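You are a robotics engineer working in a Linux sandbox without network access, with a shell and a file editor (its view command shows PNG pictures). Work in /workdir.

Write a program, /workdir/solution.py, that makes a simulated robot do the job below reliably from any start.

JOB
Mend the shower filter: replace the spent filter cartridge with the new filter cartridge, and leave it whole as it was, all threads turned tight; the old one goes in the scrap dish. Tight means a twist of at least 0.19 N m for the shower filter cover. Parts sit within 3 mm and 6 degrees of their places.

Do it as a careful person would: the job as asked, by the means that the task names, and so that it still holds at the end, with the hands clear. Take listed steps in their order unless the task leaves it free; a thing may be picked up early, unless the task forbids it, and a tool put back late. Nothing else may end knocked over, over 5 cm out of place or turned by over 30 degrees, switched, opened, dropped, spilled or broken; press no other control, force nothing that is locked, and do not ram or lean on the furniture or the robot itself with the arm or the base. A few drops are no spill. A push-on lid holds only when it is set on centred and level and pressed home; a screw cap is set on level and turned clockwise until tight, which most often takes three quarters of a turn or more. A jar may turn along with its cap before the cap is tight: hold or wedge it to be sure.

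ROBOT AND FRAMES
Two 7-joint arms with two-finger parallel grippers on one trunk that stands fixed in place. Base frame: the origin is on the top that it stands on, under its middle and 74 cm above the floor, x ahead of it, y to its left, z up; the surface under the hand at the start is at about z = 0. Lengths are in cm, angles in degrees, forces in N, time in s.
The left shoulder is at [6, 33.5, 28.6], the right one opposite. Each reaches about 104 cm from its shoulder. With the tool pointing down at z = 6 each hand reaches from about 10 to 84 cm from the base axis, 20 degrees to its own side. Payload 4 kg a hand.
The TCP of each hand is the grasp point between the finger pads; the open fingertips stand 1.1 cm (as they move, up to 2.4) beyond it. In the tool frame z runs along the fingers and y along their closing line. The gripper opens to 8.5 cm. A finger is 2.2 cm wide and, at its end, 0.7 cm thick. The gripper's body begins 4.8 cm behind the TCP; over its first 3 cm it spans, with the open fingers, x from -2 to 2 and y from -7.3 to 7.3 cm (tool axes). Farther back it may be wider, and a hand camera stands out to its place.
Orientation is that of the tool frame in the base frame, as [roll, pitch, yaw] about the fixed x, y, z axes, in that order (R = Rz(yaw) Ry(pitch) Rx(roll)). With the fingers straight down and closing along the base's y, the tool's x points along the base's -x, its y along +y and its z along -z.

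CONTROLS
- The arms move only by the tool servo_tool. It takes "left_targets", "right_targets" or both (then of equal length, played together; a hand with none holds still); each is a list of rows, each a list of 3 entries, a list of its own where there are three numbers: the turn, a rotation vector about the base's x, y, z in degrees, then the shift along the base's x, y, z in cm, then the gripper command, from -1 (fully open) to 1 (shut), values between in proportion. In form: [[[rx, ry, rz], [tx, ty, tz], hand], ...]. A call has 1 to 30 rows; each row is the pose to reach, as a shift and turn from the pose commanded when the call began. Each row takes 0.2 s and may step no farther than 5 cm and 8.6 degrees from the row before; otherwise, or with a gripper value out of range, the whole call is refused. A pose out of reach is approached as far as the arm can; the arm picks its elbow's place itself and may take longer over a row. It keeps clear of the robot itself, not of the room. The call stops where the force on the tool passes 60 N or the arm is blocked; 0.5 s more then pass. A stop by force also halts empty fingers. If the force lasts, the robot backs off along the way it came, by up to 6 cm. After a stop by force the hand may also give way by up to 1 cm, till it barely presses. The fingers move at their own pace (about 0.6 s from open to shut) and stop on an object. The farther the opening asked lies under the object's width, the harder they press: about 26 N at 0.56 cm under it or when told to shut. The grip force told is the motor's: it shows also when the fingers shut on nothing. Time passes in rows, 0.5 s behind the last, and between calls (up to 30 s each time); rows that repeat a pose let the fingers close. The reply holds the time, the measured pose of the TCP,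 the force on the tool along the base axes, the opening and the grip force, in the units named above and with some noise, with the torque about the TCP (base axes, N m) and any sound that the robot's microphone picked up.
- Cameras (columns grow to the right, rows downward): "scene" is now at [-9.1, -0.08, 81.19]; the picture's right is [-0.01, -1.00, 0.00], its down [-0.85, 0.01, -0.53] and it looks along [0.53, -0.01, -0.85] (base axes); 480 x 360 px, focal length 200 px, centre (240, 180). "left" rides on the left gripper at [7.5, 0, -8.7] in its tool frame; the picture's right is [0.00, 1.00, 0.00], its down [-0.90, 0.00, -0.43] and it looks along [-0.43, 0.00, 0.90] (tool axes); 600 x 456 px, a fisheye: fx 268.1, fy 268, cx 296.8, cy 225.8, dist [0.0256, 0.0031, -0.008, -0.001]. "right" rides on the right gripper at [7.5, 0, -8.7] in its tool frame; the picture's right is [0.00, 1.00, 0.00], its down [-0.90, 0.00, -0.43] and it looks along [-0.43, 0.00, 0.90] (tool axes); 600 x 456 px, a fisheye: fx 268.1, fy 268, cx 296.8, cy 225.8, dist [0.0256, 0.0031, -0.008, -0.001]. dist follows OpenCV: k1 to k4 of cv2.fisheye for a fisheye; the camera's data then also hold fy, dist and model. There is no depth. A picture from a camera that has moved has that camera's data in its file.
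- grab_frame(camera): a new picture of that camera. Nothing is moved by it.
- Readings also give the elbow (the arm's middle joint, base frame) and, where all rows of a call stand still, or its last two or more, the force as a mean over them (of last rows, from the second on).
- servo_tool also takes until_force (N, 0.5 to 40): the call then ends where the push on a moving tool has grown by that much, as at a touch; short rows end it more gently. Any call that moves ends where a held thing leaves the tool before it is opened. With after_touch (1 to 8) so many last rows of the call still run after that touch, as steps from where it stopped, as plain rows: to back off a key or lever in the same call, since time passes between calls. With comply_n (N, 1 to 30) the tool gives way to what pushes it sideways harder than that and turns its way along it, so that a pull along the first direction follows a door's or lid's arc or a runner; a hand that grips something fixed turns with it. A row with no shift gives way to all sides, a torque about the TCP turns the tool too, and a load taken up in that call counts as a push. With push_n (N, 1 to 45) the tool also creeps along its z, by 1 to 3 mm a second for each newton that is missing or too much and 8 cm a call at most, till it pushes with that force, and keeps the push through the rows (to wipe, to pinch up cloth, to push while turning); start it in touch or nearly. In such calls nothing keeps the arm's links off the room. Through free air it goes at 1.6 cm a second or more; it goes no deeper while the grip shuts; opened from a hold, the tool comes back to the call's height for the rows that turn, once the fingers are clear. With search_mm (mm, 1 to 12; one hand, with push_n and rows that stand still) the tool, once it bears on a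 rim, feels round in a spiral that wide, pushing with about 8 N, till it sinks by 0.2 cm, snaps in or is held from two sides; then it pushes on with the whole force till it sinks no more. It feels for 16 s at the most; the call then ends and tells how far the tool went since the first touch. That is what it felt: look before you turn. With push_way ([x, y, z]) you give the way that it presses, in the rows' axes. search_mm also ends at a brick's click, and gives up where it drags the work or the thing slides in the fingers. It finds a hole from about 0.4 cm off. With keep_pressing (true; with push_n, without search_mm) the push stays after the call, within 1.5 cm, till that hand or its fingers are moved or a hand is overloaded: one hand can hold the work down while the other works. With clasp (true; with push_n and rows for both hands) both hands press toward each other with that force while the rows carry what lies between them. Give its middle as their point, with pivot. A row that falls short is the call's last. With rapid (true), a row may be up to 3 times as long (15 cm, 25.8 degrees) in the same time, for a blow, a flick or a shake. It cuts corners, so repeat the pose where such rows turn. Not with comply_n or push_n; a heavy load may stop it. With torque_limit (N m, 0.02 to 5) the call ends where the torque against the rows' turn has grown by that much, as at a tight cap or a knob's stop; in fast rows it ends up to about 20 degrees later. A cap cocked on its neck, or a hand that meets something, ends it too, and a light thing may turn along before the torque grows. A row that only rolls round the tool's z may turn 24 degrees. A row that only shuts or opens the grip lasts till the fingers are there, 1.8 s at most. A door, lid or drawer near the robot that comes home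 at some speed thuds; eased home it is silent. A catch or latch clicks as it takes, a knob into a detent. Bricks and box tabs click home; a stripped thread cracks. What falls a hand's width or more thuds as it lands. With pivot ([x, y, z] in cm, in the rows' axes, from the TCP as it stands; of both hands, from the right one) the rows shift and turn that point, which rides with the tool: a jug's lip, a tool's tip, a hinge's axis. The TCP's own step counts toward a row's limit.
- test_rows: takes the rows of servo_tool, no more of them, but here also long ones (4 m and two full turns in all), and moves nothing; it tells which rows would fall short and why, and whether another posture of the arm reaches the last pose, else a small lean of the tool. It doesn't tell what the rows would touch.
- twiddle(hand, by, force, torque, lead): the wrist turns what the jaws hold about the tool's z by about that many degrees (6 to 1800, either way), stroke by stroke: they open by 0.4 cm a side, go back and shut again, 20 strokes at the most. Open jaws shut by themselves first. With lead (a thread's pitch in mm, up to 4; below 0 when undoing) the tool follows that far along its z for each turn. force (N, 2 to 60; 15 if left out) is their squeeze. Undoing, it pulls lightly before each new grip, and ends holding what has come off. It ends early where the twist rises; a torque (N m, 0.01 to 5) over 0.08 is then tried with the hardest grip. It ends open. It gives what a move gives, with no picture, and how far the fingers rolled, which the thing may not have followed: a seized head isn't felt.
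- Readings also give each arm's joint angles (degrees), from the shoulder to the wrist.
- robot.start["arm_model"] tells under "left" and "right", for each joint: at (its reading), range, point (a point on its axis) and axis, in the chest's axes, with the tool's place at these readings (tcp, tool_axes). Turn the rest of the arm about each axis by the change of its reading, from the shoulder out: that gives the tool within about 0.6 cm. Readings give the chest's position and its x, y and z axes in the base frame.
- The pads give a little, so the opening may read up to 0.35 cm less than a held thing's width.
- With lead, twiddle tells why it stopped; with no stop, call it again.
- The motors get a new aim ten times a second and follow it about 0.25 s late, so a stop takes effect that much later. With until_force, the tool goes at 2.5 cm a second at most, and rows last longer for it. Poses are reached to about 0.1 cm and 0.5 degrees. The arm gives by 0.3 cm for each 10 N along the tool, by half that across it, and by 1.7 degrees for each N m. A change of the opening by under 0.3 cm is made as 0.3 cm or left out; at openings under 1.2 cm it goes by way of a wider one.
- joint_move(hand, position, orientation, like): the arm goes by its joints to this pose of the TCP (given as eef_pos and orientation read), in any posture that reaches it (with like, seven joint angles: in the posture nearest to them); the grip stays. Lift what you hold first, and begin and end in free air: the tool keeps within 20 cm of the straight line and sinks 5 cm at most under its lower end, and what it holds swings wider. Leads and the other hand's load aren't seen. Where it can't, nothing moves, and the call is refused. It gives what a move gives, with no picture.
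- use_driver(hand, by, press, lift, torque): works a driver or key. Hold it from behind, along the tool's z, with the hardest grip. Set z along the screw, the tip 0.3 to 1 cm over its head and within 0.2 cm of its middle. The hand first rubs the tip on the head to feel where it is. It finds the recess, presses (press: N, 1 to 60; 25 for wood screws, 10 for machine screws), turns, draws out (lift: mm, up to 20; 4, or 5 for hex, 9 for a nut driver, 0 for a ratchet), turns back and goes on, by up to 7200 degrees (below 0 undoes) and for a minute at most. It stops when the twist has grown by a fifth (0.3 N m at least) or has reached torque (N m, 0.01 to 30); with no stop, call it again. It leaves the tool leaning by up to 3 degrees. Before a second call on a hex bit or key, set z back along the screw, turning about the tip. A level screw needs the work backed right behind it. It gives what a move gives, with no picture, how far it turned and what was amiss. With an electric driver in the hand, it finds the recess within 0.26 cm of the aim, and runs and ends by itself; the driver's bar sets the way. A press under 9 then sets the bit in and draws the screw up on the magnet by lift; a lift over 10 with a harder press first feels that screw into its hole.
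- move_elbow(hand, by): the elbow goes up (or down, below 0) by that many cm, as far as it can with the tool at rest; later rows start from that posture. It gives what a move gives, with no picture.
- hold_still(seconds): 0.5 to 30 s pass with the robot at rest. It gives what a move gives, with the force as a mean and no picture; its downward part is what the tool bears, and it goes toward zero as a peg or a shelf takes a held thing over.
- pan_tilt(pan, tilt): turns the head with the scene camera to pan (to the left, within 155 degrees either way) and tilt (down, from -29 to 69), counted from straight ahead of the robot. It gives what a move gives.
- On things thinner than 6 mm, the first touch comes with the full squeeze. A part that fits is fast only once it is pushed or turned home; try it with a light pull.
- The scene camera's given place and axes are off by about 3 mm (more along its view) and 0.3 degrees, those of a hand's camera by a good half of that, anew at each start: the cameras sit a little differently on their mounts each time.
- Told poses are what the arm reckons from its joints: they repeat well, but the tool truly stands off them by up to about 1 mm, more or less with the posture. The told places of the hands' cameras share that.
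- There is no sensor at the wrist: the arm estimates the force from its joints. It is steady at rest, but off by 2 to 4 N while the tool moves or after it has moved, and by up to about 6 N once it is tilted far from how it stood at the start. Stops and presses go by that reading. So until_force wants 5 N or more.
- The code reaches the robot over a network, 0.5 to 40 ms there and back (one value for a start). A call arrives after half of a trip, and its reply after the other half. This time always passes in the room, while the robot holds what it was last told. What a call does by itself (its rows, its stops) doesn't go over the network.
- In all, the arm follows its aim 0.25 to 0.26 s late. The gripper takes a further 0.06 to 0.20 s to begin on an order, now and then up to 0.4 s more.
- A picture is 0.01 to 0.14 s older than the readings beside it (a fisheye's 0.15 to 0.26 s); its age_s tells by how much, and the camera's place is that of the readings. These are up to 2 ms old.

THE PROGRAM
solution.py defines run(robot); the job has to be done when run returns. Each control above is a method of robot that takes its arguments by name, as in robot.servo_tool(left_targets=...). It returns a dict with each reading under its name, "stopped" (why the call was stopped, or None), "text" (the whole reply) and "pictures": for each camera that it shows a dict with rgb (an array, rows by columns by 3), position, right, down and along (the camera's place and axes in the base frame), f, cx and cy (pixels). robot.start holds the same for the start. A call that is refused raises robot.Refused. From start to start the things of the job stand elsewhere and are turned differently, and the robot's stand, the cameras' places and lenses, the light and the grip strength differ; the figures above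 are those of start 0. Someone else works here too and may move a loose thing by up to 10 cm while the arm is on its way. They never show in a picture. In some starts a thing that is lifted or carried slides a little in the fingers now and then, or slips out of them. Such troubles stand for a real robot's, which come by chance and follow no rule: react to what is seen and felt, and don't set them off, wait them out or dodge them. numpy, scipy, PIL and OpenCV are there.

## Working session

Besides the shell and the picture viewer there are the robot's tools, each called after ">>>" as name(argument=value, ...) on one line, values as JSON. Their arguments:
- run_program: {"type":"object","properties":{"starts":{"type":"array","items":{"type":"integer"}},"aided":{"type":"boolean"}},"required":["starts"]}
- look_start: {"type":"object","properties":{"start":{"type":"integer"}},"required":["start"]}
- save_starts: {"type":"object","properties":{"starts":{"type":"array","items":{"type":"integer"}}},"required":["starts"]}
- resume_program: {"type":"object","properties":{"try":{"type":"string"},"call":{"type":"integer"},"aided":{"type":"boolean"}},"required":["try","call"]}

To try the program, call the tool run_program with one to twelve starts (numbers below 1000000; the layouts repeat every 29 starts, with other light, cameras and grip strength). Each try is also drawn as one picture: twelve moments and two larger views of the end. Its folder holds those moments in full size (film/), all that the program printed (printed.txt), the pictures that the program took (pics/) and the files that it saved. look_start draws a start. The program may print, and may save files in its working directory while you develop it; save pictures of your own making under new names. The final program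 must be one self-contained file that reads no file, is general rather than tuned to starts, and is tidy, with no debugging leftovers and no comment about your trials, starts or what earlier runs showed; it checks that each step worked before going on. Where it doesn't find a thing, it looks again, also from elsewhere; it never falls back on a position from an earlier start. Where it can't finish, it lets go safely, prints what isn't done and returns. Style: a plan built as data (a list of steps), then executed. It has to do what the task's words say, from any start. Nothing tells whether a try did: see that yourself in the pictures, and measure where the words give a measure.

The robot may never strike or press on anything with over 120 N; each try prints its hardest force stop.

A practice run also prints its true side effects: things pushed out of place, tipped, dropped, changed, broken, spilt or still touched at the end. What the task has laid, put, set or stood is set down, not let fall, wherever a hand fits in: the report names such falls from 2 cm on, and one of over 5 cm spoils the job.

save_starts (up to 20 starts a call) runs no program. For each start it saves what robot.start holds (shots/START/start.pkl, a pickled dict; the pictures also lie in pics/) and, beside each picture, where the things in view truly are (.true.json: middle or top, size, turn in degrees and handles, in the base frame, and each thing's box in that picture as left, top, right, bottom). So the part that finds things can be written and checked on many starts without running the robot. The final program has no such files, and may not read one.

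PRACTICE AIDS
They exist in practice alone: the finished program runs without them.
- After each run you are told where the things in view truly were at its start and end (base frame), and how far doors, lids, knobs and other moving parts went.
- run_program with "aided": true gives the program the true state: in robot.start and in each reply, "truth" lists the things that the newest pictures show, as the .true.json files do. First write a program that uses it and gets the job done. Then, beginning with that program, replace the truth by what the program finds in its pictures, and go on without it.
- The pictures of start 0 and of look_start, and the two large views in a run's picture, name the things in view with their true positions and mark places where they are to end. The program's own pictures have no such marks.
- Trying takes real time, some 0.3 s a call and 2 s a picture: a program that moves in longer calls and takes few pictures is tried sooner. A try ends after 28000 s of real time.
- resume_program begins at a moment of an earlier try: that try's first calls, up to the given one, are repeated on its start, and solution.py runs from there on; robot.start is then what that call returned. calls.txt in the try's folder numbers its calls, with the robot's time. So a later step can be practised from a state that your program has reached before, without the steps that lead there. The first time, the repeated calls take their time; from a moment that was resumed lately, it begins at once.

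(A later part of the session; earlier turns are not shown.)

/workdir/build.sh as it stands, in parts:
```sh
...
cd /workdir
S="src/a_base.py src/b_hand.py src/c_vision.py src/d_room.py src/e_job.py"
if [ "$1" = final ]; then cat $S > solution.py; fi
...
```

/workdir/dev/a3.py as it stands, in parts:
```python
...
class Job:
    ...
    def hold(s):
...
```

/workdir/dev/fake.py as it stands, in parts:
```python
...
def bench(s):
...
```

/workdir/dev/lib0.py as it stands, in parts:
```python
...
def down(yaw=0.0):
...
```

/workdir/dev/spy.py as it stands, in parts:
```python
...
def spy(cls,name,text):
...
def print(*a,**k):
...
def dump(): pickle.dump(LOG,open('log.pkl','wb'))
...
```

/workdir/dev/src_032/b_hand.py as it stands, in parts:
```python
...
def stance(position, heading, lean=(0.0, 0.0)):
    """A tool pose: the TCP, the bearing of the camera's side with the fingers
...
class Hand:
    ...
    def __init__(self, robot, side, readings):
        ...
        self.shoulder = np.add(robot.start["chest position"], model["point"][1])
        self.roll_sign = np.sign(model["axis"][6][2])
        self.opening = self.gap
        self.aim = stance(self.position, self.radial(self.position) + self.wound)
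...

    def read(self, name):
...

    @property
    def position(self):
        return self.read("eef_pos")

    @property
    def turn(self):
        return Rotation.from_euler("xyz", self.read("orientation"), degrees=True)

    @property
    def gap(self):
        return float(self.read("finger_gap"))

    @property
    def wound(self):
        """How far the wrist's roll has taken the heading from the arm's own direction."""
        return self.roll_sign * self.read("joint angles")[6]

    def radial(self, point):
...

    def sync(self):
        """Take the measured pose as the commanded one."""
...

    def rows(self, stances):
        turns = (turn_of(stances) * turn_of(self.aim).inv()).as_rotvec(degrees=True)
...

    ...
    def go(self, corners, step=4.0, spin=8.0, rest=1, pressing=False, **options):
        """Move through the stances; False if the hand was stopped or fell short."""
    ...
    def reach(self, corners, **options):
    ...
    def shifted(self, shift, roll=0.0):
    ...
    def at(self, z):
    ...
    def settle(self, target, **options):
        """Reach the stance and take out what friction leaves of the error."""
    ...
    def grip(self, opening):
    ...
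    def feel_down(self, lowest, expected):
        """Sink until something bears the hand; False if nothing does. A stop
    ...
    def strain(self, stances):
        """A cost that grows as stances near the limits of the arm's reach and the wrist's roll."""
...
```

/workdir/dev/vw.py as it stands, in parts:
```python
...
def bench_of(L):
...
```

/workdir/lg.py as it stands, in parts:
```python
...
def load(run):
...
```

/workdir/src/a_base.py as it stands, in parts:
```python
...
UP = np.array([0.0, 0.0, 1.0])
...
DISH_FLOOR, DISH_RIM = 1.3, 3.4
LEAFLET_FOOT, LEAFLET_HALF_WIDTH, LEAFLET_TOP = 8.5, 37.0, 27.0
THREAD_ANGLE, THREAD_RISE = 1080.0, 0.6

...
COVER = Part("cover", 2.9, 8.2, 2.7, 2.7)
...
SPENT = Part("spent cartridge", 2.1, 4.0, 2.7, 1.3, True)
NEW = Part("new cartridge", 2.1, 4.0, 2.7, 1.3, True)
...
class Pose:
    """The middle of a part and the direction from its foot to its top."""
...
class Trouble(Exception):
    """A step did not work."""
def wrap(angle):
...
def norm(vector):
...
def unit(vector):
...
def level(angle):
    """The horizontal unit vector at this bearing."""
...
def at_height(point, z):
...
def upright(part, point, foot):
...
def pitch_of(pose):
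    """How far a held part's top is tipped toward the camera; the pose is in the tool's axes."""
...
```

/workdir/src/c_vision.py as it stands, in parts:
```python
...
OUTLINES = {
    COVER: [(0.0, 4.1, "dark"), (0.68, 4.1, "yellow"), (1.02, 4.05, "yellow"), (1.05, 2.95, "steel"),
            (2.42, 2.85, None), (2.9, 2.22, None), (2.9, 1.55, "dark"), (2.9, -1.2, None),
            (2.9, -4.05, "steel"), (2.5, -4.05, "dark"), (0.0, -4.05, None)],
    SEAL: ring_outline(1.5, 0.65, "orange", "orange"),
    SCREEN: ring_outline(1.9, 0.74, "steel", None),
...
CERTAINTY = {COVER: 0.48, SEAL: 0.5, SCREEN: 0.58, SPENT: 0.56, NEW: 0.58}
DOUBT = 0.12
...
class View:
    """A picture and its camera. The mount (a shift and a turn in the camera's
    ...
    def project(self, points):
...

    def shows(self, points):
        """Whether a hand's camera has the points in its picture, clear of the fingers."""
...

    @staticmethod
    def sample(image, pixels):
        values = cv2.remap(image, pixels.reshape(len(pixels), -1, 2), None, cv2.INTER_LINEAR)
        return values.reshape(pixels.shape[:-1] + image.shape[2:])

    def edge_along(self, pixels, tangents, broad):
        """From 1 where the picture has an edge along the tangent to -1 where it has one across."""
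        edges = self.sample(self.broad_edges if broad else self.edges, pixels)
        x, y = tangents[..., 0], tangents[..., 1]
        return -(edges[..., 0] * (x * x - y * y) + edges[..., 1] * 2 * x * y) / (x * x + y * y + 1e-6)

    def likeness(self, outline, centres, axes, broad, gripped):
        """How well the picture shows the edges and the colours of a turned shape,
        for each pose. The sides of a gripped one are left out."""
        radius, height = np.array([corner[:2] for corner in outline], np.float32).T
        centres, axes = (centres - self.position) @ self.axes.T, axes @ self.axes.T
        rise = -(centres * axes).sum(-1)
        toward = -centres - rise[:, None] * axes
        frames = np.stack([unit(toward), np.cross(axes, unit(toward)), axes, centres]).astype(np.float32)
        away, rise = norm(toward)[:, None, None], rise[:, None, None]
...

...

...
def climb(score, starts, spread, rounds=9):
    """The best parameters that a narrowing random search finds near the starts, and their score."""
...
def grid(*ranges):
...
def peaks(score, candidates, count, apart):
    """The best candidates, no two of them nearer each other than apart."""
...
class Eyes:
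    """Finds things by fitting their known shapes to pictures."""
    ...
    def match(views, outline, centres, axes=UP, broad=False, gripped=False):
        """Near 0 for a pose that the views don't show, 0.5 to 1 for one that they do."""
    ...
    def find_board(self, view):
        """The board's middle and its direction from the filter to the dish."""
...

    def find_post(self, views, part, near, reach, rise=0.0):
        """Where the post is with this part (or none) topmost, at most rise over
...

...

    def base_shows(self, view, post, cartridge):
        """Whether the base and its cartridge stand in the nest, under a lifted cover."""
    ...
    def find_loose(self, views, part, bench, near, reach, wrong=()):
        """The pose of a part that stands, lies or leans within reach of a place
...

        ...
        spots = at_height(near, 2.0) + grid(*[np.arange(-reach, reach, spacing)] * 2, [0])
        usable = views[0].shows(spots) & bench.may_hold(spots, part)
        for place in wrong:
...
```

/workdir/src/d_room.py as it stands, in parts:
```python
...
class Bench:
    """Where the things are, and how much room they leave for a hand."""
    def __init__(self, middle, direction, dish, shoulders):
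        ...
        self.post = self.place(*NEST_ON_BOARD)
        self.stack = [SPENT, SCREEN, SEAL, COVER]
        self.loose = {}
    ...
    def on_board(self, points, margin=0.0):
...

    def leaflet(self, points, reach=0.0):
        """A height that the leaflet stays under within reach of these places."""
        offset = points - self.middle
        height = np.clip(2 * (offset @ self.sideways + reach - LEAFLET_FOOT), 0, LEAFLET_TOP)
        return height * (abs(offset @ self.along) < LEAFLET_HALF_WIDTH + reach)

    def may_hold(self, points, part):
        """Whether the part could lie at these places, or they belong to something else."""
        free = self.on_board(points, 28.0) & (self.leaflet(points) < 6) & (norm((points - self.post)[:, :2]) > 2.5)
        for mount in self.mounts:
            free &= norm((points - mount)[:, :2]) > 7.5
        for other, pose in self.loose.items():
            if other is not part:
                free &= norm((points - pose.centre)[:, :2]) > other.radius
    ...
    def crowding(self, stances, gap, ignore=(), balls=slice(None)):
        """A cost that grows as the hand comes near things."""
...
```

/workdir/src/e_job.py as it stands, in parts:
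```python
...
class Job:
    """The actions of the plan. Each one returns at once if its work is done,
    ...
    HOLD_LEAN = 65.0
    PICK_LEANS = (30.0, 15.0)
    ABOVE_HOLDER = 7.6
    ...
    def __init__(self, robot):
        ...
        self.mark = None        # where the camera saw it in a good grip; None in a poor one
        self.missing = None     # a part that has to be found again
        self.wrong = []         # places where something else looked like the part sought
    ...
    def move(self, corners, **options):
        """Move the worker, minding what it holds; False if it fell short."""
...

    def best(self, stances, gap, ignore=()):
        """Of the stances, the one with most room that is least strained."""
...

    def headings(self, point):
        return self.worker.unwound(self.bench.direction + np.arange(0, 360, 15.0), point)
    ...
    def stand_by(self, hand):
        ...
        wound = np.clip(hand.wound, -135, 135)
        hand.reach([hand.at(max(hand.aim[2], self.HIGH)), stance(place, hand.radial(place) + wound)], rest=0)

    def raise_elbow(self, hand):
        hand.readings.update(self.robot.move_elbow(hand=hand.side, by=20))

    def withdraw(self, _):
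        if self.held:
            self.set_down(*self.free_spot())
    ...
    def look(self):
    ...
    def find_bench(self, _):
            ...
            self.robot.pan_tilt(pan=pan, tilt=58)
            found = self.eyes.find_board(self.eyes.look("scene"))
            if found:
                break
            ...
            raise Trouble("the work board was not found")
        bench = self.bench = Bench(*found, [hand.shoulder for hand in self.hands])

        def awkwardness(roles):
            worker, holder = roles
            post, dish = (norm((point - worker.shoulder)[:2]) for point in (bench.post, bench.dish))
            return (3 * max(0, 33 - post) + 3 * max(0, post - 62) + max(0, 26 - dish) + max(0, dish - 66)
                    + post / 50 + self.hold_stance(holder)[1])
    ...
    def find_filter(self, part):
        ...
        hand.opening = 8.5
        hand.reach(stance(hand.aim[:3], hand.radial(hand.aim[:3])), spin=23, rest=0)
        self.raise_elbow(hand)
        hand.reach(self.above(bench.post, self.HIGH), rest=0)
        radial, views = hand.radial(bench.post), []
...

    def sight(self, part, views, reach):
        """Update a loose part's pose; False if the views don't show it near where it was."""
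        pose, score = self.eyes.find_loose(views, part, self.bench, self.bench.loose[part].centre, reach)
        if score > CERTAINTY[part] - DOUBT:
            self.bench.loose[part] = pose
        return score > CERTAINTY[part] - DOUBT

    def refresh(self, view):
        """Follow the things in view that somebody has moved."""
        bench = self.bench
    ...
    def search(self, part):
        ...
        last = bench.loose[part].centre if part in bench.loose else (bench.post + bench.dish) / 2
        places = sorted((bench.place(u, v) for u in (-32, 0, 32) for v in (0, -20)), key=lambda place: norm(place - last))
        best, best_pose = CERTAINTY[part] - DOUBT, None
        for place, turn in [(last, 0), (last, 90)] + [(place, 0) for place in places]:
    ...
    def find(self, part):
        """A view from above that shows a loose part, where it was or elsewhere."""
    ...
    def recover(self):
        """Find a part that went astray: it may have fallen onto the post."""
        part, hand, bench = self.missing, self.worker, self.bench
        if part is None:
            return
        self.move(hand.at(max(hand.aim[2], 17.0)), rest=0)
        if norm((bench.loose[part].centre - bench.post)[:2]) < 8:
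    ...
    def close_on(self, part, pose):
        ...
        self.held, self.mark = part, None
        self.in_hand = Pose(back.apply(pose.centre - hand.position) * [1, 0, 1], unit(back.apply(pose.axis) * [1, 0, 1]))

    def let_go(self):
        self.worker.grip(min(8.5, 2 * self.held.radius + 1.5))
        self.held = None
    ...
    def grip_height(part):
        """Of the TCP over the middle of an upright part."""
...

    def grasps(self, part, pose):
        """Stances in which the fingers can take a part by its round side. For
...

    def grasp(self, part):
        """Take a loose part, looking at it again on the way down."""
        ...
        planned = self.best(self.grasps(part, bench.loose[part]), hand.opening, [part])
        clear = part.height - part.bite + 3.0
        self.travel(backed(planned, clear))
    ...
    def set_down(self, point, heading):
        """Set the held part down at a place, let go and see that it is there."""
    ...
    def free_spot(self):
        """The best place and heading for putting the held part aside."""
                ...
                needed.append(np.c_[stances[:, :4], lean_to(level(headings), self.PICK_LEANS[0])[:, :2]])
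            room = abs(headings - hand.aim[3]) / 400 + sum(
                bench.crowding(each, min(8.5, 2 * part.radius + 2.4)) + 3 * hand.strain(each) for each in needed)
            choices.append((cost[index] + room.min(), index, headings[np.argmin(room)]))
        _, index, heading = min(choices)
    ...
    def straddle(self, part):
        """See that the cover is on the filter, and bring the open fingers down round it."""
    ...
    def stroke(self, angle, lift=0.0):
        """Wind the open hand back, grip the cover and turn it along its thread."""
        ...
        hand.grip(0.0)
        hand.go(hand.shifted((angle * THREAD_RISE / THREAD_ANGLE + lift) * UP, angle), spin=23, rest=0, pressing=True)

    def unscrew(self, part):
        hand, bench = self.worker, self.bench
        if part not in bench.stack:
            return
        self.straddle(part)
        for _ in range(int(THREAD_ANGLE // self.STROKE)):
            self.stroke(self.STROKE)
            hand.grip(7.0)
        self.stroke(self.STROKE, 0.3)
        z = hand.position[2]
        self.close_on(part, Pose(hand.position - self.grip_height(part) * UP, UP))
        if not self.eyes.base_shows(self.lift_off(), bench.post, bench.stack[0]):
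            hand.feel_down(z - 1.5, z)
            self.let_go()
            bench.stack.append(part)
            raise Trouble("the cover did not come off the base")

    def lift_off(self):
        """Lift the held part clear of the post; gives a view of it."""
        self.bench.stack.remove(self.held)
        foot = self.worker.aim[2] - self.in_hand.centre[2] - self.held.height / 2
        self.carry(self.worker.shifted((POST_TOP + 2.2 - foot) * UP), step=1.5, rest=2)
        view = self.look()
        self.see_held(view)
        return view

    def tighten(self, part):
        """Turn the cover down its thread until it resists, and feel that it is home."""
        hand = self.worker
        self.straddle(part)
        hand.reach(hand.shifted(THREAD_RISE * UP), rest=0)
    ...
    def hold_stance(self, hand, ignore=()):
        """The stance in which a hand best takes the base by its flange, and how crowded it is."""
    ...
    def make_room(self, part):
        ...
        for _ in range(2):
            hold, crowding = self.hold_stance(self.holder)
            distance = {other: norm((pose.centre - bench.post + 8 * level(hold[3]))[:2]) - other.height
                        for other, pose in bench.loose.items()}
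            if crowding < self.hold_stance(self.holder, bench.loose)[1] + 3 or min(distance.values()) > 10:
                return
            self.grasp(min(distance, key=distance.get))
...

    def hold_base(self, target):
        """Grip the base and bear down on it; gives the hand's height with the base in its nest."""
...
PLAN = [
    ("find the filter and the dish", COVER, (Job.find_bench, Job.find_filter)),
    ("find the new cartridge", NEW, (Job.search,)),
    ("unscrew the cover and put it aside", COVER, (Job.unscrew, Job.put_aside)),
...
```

View /workdir/v/q7.png

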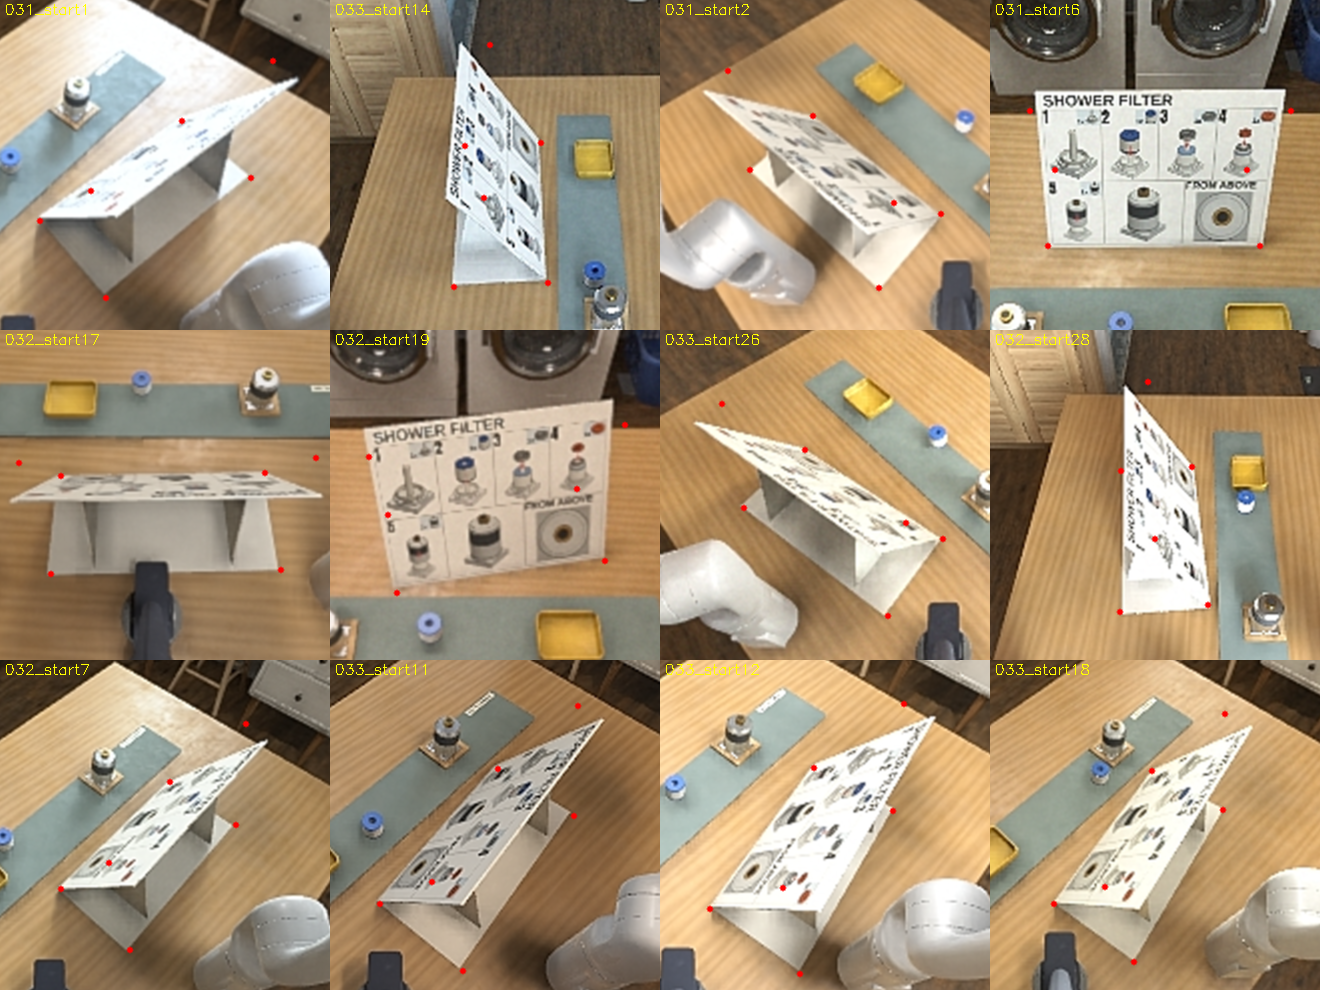

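```bash
cd /workdir && python3 - <<'E'
p='src/a_base.py'; s=open(p).read()
s=s.replace("LEAFLET_FOOT, LEAFLET_HALF_WIDTH, LEAFLET_TOP = 8.5, 37.0, 27.0\n",
"LEAFLET_WIDTH, LEAFLET_DEPTH, LEAFLET_TOP, LEAFLET_SLOPE = 42.0, 19.3, 26.5, 1.73\n")
open(p,'w').write(s)
p='src/c_vision.py'; s=open(p).read()
s=s.replace('''    def find_post(self, views''','''    @staticmethod
    def find_leaflet(view, bench):
        """The middle of the leaflet's lower edge and its direction, from the outline of the white sheet."""
        sheet = grid(np.linspace(-0.5, 0.5, 15), np.linspace(0, 1, 11)).reshape(15, 11, 2) * [LEAFLET_WIDTH, LEAFLET_TOP]

        def score(places, broad=False):
            x, y, direction = places.T[:, :, None, None]
            pixels = view.project(np.stack([x, y, 0 * x], -1) + sheet[..., :1] * level(direction)
                                  + sheet[..., 1:] * (UP + level(direction + 90) / LEAFLET_SLOPE))
            sides = pixels[:, :, 0], pixels[:, :, -1], pixels[:, 0], pixels[:, -1]
            edges = np.mean([view.edge_along(side, np.gradient(side, axis=1), broad).mean(1) for side in sides], 0)
            return 0.7 * edges + 0.3 * view.sample(view.colours["white"], pixels[:, 1:-1, 1:-1]).mean((1, 2))

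        along, sideways, turn = grid(np.arange(-21, 21.1, 1.5), np.arange(8, 22.0), np.arange(-21, 22, 3.0)).T
        places = np.c_[bench.place(along[:, None], sideways[:, None])[:, :2], bench.direction + turn]
        place, best = climb(score, peaks(lambda places: score(places, True), places, 4, 4), (0.8, 0.8, 1.5))
        return at_height(place, 0), place[2], best

    def find_post(self, views''')
open(p,'w').write(s)
E
cat > dev/q8.py <<'E'
exec(open('/workdir/dev/vw.py').read())
S=pickle.load(open('/workdir/dev/scenes.pkl','rb')); E=Eyes(None)
for s in range(40):
    st=pickle.load(open(f'/workdir/shots/{s}/start.pkl','rb')); P=dict(st['pictures']['scene']); T={}
    for f in glob.glob(f'/workdir/shots/{s}/pics/*.true.json'):
        j=json.load(open(f)); T.update({t['name']:t for t in (j if isinstance(j,list) else j.get('things',j.get('truth',[])))})
    P['T']=T; P['run']='shot%d'%s
    if 'scrap dish' in T: S.append(P)
for P in S:
    v=View(P,np.zeros(6)); B=bench_of([P]) if 'shower filter base' in P['T'] else None
    if B is None: continue
    t=P['T']['shower filter leaflet']; t0=time.time(); p,d,s=E.find_leaflet(v,B)
    e=p-(at_height(t['centre'],0)-9.65*level(t['yaw']+90))
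    print(P['run'],'%.1f %.1f %.1f s %.2f %.1fs'%(e@level(t['yaw']),e@level(t['yaw']+90),wrap(d-t['yaw']),s,time.time()-t0),end=' | ')
    B.direction+=180; B.along*=-1; B.sideways*=-1; print('other side %.2f'%E.find_leaflet(v,B)[2])
E
python3 dev/q8.py
```

```text
031_start1 0.0 -0.9 0.7 s 0.77 0.2s | other side 0.16
033_start14 1.1 0.3 -0.6 s 0.81 0.1s | other side 0.16
031_start2 0.2 0.1 -0.6 s 0.75 0.1s | other side 0.15
031_start6 0.3 -0.5 0.0 s 0.81 0.1s | other side 0.31
032_start17 1.1 -0.2 0.4 s 0.82 0.1s | other side 0.11
032_start19 -0.6 0.7 -1.4 s 0.78 0.1s | other side 0.34
033_start26 0.1 -0.1 -1.2 s 0.77 0.1s | other side 0.15
032_start28 2.5 -0.3 1.9 s 0.73 0.1s | other side 0.20
032_start7 0.7 -0.4 0.3 s 0.83 0.1s | other side 0.14
033_start11 0.2 -1.0 1.2 s 0.79 0.1s | other side 0.12
033_start12 -0.5 -0.4 0.6 s 0.81 0.1s | other side 0.13
033_start18 -0.1 -0.3 0.0 s 0.80 0.1s | other side 0.14
033_start21 -0.5 -0.5 0.4 s 0.83 0.1s | other side 0.17
033_start25 0.5 0.4 -0.0 s 0.76 0.1s | other side 0.19
033_start27 -0.4 -0.8 0.5 s 0.79 0.1s | other side 0.37
shot0 -0.7 0.4 0.5 s 0.79 0.1s | other side 0.18
shot1 -0.1 -0.8 0.6 s 0.76 0.1s | other side 0.27
shot2 2.3 0.1 1.3 s 0.73 0.1s | other side 0.16
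shot3 0.4 -0.1 -0.4 s 0.71 0.1s | other side 0.28
shot4 0.5 -0.1 -0.0 s 0.75 0.1s | other side 0.17
shot5 -0.2 -0.6 0.4 s 0.77 0.1s | other side 0.22
shot6 0.3 -0.4 -0.4 s 0.75 0.1s | other side 0.32
shot7 0.5 -0.4 0.4 s 0.84 0.1s | other side 0.18
shot8 2.0 0.2 1.4 s 0.79 0.1s | other side 0.19
shot9 -0.8 -0.6 1.3 s 0.75 0.1s | other side 0.17
shot10 -0.2 0.1 0.3 s 0.72 0.1s | other side 0.36
shot11 0.3 -1.0 1.1 s 0.79 0.1s | other side 0.16
shot12 -0.4 -0.6 0.7 s 0.78 0.1s | other side 0.15
shot13 -0.2 -0.2 -1.5 s 0.81 0.1s | other side 0.16
shot14 1.1 0.4 -0.9 s 0.70 0.1s | other side 0.17
shot15 0.2 1.2 0.3 s 0.67 0.1s | other side 0.34
shot16 -0.8 0.8 -0.3 s 0.68 0.1s | other side 0.35
shot17 1.1 -0.1 0.9 s 0.77 0.1s | other side 0.16
shot18 -0.4 -0.1 0.7 s 0.79 0.1s | other side 0.17
shot19 -0.5 0.8 -1.7 s 0.75 0.1s | other side 0.32
shot20 -0.4 -0.2 -0.1 s 0.75 0.1s | other side 0.10
shot21 -0.4 -0.5 0.0 s 0.84 0.1s | other side 0.16
shot22 0.3 -0.3 -0.6 s 0.83 0.1s | other side 0.24
shot23 -0.2 0.2 -0.1 s 0.78 0.1s | other side 0.27
shot24 0.0 -0.4 1.6 s 0.81 0.1s | other side 0.20
shot25 0.3 0.3 -0.2 s 0.77 0.1s | other side 0.21
shot26 0.3 -0.1 -1.2 s 0.82 0.1s | other side 0.19
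shot27 -0.4 -0.8 0.3 s 0.73 0.1s | other side 0.38
shot28 0.0 -0.4 -0.2 s 0.78 0.1s | other side 0.20
shot29 0.0 -0.3 1.3 s 0.87 0.1s | other side 0.15
shot30 -0.2 -0.3 1.0 s 0.83 0.1s | other side 0.17
shot31 3.7 -0.4 1.0 s 0.70 0.1s | other side 0.19
shot32 0.7 -0.3 -0.4 s 0.73 0.1s | other side 0.22
shot33 -3.2 -0.4 -0.2 s 0.67 0.1s | other side 0.14
shot34 -0.4 -0.2 -0.0 s 0.85 0.1s | other side 0.20
shot35 0.4 0.4 0.3 s 0.73 0.1s | other side 0.34
shot36 0.2 -1.2 0.7 s 0.83 0.1s | other side 0.16
shot37 -1.4 -0.7 -0.9 s 0.78 0.1s | other side 0.19
shot38 0.2 -0.8 0.8 s 0.75 0.1s | other side 0.19
shot39 -1.0 -0.3 -0.4 s 0.68 0.1s | other side 0.35
```

```bash
cd /workdir && python3 - <<'E'
def sub(s,a,b,n=1):
    assert s.count(a)>=1,a
    return s.replace(a,b)
p='src/d_room.py'; s=open(p).read()
s=sub(s,'''        self.stack = [SPENT''','''        self.easel = self.place(0.0, 10.0), direction, 16.0     # its lower edge, and by how much it may be off
        self.stack = [SPENT''')
old=s[s.index("    def leaflet("):s.index("    def may_hold(")]
s=sub(s,old,'''    def leaflet(self, points, reach=0.0):
        """A height that the leaflet on its easel stays under within reach of these places."""
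        foot, direction, doubt = self.easel
        along, behind = ((points - foot) @ level(direction + turn) for turn in (0, 90))
        height = np.clip(LEAFLET_SLOPE * (behind + reach + 1.5), 0, LEAFLET_TOP + 0.5)
        return height * (abs(along) < LEAFLET_WIDTH / 2 + doubt + reach) * (behind < LEAFLET_DEPTH + doubt + reach)

    def in_sight(self, points, eye):
        """Whether the leaflet leaves these places open to a camera."""
        rays = points + np.linspace(0.15, 0.9, 8)[:, None, None] * (eye - points)
        return (rays[..., 2] > self.leaflet(rays, -2.5)).all(0)

''')
s=sub(s,'''        free = self.on_board(points, 28.0) & (self.leaflet(points) < 6) & (norm((points - self.post)[:, :2]) > 2.5)
''','''        free = self.on_board(points, 28.0) & (points[:, 0] > 4) & (self.leaflet(points, -2.5) == 0)
        free &= norm((points - self.post)[:, :2]) > 2.5
''')
open(p,'w').write(s)

p='src/c_vision.py'; s=open(p).read()
s=sub(s,"usable = views[0].shows(spots) & bench.may_hold(spots, part)","usable = views[0].shows(spots) & bench.in_sight(spots, views[0].position) & bench.may_hold(spots, part)")
s=sub(s,'''"""The middle of the leaflet's lower edge and its direction, from the outline of the white sheet."""''','''"""The middle of the leaflet's lower edge, its direction, and how well its white sheet matches."""''')
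open(p,'w').write(s)

p='src/b_hand.py'; s=open(p).read()
s=sub(s,'''        self.roll_sign = np.sign(model["axis"][6][2])
''','''        self.swing_sign, self.roll_sign = np.sign(model["axis"][0][2]), np.sign(model["axis"][6][2])
''')
s=sub(s,'''    def rows(self, stances):''','''    @property
    def twisted(self):
        """Whether the upper arm is turned so far round that its joints may run into their limits."""
        return abs(self.read("joint angles")[2]) > 70

    def straighten(self):
        """In free air, bring the arm into the posture with its elbow up."""
        like = [self.swing_sign * self.radial(self.position), 20, 0, 90, 0, 75, self.roll_sign * self.wound]
        self.readings.update(self.robot.joint_move(hand=self.side, position=self.position.tolist(),
                                                   orientation=self.read("orientation").tolist(),
                                                   like=[float(angle) for angle in like]))
        self.aim[3] = self.radial(self.position) + self.wound
        self.sync()

    def rows(self, stances):''')
open(p,'w').write(s)

p='src/e_job.py'; s=open(p).read()
s=sub(s,"PICK_LEANS = (30.0, 15.0)","PICK_LEANS = (30.0, 15.0, 0.0, -20.0)")
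s=sub(s,'''        self.missing = None     # a part''','''        self.threaded = THREAD_ANGLE    # how far the cover is turned in
        self.missing = None     # a part''')
old=s[s.index("    def best("):s.index("    def headings(")]
s=sub(s,old,'''    def cost(self, stances, gap, ignore=()):
        """For each stance, how crowded and strained the worker would be in it."""
        return (self.bench.crowding(stances, gap, ignore) + 3 * self.worker.strain(stances)
                + abs(stances[:, 3] - self.worker.aim[3]) / 400)

    def best(self, stances, gap):
        return stances[np.argmin(self.cost(stances, gap))]

''')
s=sub(s,'''        hand.reach([hand.at(max(hand.aim[2], self.HIGH)), stance(place, hand.radial(place) + wound)], rest=0)

    def raise_elbow(self, hand):
        hand.readings.update(self.robot.move_elbow(hand=hand.side, by=20))
''','''        hand.reach([hand.at(max(hand.aim[2], self.HIGH)), stance(place, hand.radial(place) + wound)], rest=0)
        if hand.twisted:
            hand.straighten()

    def raise_elbow(self, hand):
        hand.readings.update(self.robot.move_elbow(hand=hand.side, by=20))
''')
s=sub(s,'''            found = self.eyes.find_board(self.eyes.look("scene"))
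''','''            view = self.eyes.look("scene")
            found = self.eyes.find_board(view)
''')
s=sub(s,'''[hand.shoulder for hand in self.hands])

''','''[hand.shoulder for hand in self.hands])
        foot, direction, score = self.eyes.find_leaflet(view, bench)
        if score > 0.5:
            bench.easel = foot, direction, 3.5

''')
s=sub(s,'''        hand.reach(stance(hand.aim[:3], hand.radial(hand.aim[:3])), spin=23, rest=0)
        self.raise_elbow(hand)
''','''        hand.reach(stance(hand.aim[:3], hand.radial(hand.aim[:3])), spin=23, rest=0)
        hand.straighten()
''')
old=s[s.index("    def sight("):s.index("    def refresh(")]
s=sub(s,old,'''    def sight(self, part, views, reach):
        """Update a loose part's pose from the views; False if the first doesn't show it near where it was."""
        pose, _ = self.eyes.find_loose(views, part, self.bench, self.bench.loose[part].centre, reach)
        seen = pose and self.eyes.match(views[:1], OUTLINES[part], pose.centre[None], pose.axis)[0] > CERTAINTY[part] - DOUBT
        if seen:
            self.bench.loose[part] = pose
        return seen

''')
s=sub(s,'''        places = sorted((bench.place(u, v) for u in (-32, 0, 32) for v in (0, -20)), key=lambda place: norm(place - last))
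''','''        places = [bench.place(u, v) for u in (-32, 0, 32) for v in (0, -20, 20)]
        places = sorted((place for place in places if place[0] > 10 and not bench.leaflet(place, -5.0)),
                        key=lambda place: norm(place - last))
''')
s=sub(s,'''        """Find a part that went astray: it may have fallen onto the post."""
        part, hand, bench = self.missing, self.worker, self.bench
        if part is None:
            return
''','''        """Untwist the arm if need be, and find a part that went astray: it may have fallen onto the post."""
        part, hand, bench = self.missing, self.worker, self.bench
        if bench and hand.twisted:
            self.move(hand.at(max(hand.aim[2], self.HIGH + 6)))
            hand.straighten()
        if part is None:
            return
''')
s=sub(s,'''        self.in_hand = Pose(back.apply(pose.centre - hand.position) * [1, 0, 1], unit(back.apply(pose.axis) * [1, 0, 1]))
''','''        self.in_hand = Pose(back.apply(pose.centre - hand.position) * [1, 0, 1], unit(back.apply(pose.axis) * [1, 0, 1]))
        if part is not COVER and pitch_of(self.in_hand) < -45:
            self.in_hand.axis *= -1
''')
old=s[s.index("    def grasp(self"):s.index("        clear = part.height - part.bite + 3.0")]
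s=sub(s,old,'''    def plan_grasp(self, part, ignore):
        """The best grasp of a loose part, and its cost. A lying part is best
        taken with the hand leaning far enough to stand it up."""
        pose = self.bench.loose[part]
        grasps = self.grasps(part, pose)
        cost = self.cost(grasps, self.opening_for(part), ignore)
        if pose.tilt >= 35:
            cost += np.resize([0.0, 0.2, 1.5, 1.7], len(cost))
        return grasps[np.argmin(cost)], cost.min()

    def move_nearest(self, point, but=None):
        """Take the loose part that is most in the way at a place somewhere else."""
        distance = {part: norm((pose.centre - point)[:2]) - part.height
                    for part, pose in self.bench.loose.items() if part is not but}
        self.grasp(min(distance, key=distance.get), clearing=False)
        self.set_down(*self.free_spot())

    def grasp(self, part, clearing=True):
        """Take a loose part, looking at it again on the way down. Another that is in the way is moved first."""
        hand, bench = self.worker, self.bench
        hand.opening = self.opening_for(part)
        overview = self.find(part)
        planned, cost = self.plan_grasp(part, [part])
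        if clearing and cost > self.plan_grasp(part, bench.loose)[1] + 7:
            self.move_nearest(bench.loose[part].centre, but=part)
            return self.grasp(part, clearing=False)
''')
s=sub(s,'''    def grasps(self, part, pose):''','''    @staticmethod
    def opening_for(part):
        return min(8.5, 2 * part.radius + 2.4)

    def grasps(self, part, pose):''')
s=sub(s,'''            room = abs(headings - hand.aim[3]) / 400 + sum(
                bench.crowding(each, min(8.5, 2 * part.radius + 2.4)) + 3 * hand.strain(each) for each in needed)
''','''            room = sum(self.cost(each, self.opening_for(part)) for each in needed)
''')
old=s[s.index("            hold, crowding = self.hold_stance(self.holder)"):s.index("    def hold_base(")]
s=sub(s,old,'''            hold, crowding = self.hold_stance(self.holder)
            if crowding >= self.hold_stance(self.holder, bench.loose)[1] + 3:
                self.move_nearest(bench.post - 8 * level(hold[3]))

''')
s=sub(s,'''angle), spin=23, rest=0, pressing=True)

''','''angle), spin=23, rest=0, pressing=True)
        self.threaded = np.clip(self.threaded - angle, 0, THREAD_ANGLE)

''')
old=s[s.index("    def unscrew("):s.index("    def lift_off(")]
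s=sub(s,old,'''    def unscrew(self, part):
        """Turn the cover off its thread and lift it. One that has only just
        caught on the thread is turned in a little first, or it won't come free."""
        hand, bench = self.worker, self.bench
        if part not in bench.stack:
            return
        self.straddle(part)
        hand.reach(hand.shifted(THREAD_RISE * (1 - self.threaded / THREAD_ANGLE) * UP), rest=0)
        while not 60 < self.threaded < self.STROKE - 30:
            self.stroke(-90.0 if self.threaded <= 60 else self.STROKE)
            hand.grip(7.0)
        self.stroke(self.STROKE, 0.3)
        self.close_on(part, Pose(hand.position - self.grip_height(part) * UP, UP))
        start = np.r_[hand.position, hand.aim[3:]]
        if not self.eyes.base_shows(self.lift_off(), bench.post, bench.stack[0]):
            self.put_base_back(start)
            raise Trouble("the cover did not come off the base")

    def put_base_back(self, start):
        """Lower the cover, which has taken the base along, until the base is in its nest again."""
        hand = self.worker
        hand.settle(start + stance(2.0 * UP, 0), step=1.5)
        hand.feel_down(start[2] - 1.0, start[2])
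        if hand.position[2] > start[2] + 0.2:
            hand.go(hand.aim, rest=2, pressing=True, push_n=8, search_mm=4)
            hand.sync()
        self.let_go()
        self.bench.stack.append(COVER)

''')
open(p,'w').write(s)
E
cat >> dev/spy.py <<'E'
spy(Eyes,'find_leaflet',lambda s,r,*a:'%s %.0f %.2f'%r) if False else None
spy(Hand,'straighten',lambda s,r:'%s J %s p %s aim %s'%(s.side,s.read('joint angles').round(),s.position,s.aim))
spy(Job,'stand_by',lambda s,r,h:'%s J %s'%(h.side,h.read('joint angles').round()) if abs(h.read('joint angles')[2])>40 else '')
spy(Job,'travel',lambda s,r,*a,**k:'J %s'%s.worker.read('joint angles').round() if abs(s.worker.read('joint angles')[2])>55 else '')
spy(Job,'plan_grasp',lambda s,r,p,ig:'%s %s cost %.1f'%(p.name,*r) if r[1]>2 else '')
spy(Job,'move_nearest',lambda s,r,*a,**k:'done')
E
sed -i '/find_leaflet/d' dev/spy.py; grep -n "self.best(" src/e_job.py
cat > dev/t_jam.py <<'E'


def run(robot):
    job=Job(robot); job.step='t'
    B=job.bench=Bench(np.array([44,-12.5,0]),0.,np.array([68,-14.3,0]),[h.shoulder for h in job.hands]); B.post=np.array([26.1,-14.98,0]); B.loose[NEW]=upright(NEW,[42.7,-11],0.9)
    job.threaded=THREAD_ANGLE
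    execute(job,PLAN[2]); execute(job,RETREAT); dump()
E
./build.sh test dev/t_jam.py
```

```text
464:        self.set_down(bench.dish, self.best(stances, 6.0)[3])
647:        heading = self.best(stances, 7.0)[3]
1594 solution.py
```

>>> resume_program(try="runs/033_start25", call=49, aided=true)

```text
start 25: the program ran to its end; ended at 226 s after 65 calls; force stops 0; side effects: none; picture: runs/035_start25/film.png
truly, at the start (base frame, cm): new filter cartridge middle [42.7, -11.0, 2.9], turned 2.0 degrees; shower filter cover middle [26.0, -14.9, 6.8], turned 0.0 degrees; scrap top [68.0, -14.3, 1.3], turned 0.0 degrees; shower filter leaflet middle [45.6, 10.3, 13.3], turned -10.0 degrees; shower filter work board middle [44.0, -12.5, 0.9], turned 0.0 degrees; shower filter base middle [26.0, -14.9, 4.8], turned 0.0 degrees; scrap dish middle [68.0, -14.3, 2.2], turned 0.0 degrees
truly, at the end (base frame, cm): new filter cartridge middle [42.5, -11.0, 2.9], turned 2.0 degrees; steel sediment screen middle [25.9, -15.0, 7.2], turned 4.0 degrees; filter seal middle [25.9, -15.0, 8.1], turned 0.0 degrees; shower filter cover middle [55.5, -12.4, 5.0], turned -97.0 degrees; spent filter cartridge middle [25.9, -15.0, 4.7], turned 0.0 degrees; scrap top [67.8, -14.2, 1.3], turned 0.0 degrees; scrap dish middle [67.8, -14.2, 2.2], turned 0.0 degrees; shower filter work board middle [43.8, -12.5, 0.9], turned 0.0 degrees; shower filter leaflet middle [45.6, 10.3, 13.3], turned -10.0 degrees; shower filter base middle [25.9, -15.0, 4.8], turned 0.0 degrees
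unscrew the cover and put it aside: the cover did not come off the base
```

```bash
cd /workdir; ls; wc -l src/*.py dev/*.py; cat build.sh; ls runs | tail -5
```

```text
__pycache__
build.sh
dev
lay2.py
layouts.py
lg.py
mont.py
pics
runs
shots
solution.py
src
start0
v
   118 src/a_base.py
   205 src/b_hand.py
   361 src/c_vision.py
    83 src/d_room.py
   750 src/e_job.py
   106 dev/a1.py
   118 dev/a2.py
   151 dev/a3.py
    34 dev/a4.py
    30 dev/a5.py
     3 dev/a6.py
    43 dev/aid_eyes.py
    17 dev/aid_run.py
    15 dev/e1.py
    26 dev/e2.py
    19 dev/e3.py
    32 dev/fake.py
    55 dev/hand0.py
    15 dev/leaf.py
    66 dev/lib0.py
    38 dev/p1.py
    25 dev/p10.py
     7 dev/p11.py
    13 dev/p12.py
    21 dev/p13.py
    37 dev/p14.py
    11 dev/p15.py
    35 dev/p2.py
    13 dev/p3.py
    26 dev/p4.py
    44 dev/p5.py
    11 dev/p6.py
    18 dev/p7.py
     6 dev/p8.py
    18 dev/p9.py
    10 dev/q1.py
    16 dev/q2.py
    24 dev/q3.py
     8 dev/q4.py
     8 dev/q5.py
     4 dev/q6.py
    23 dev/q7.py
    15 dev/q8.py
     8 dev/r1.py
     6 dev/r2.py
     9 dev/r3.py
    15 dev/res_head.py
    13 dev/roles.py
    70 dev/spy.py
    24 dev/t_drop.py
     7 dev/t_jam.py
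    25 dev/vw.py
  2855 total
#!/bin/bash
# final | spy | test FILE
cd /workdir
S="src/a_base.py src/b_hand.py src/c_vision.py src/d_room.py src/e_job.py"
if [ "$1" = final ]; then cat $S > solution.py; fi
if [ "$1" = spy ]; then cat $S dev/spy.py > solution.py; fi
if [ "$1" = test ]; then cat $S dev/spy.py $2 > solution.py; fi
python3 -m py_compile solution.py && wc -l solution.py
033_start25
033_start26
033_start27
034_start25
035_start25
```

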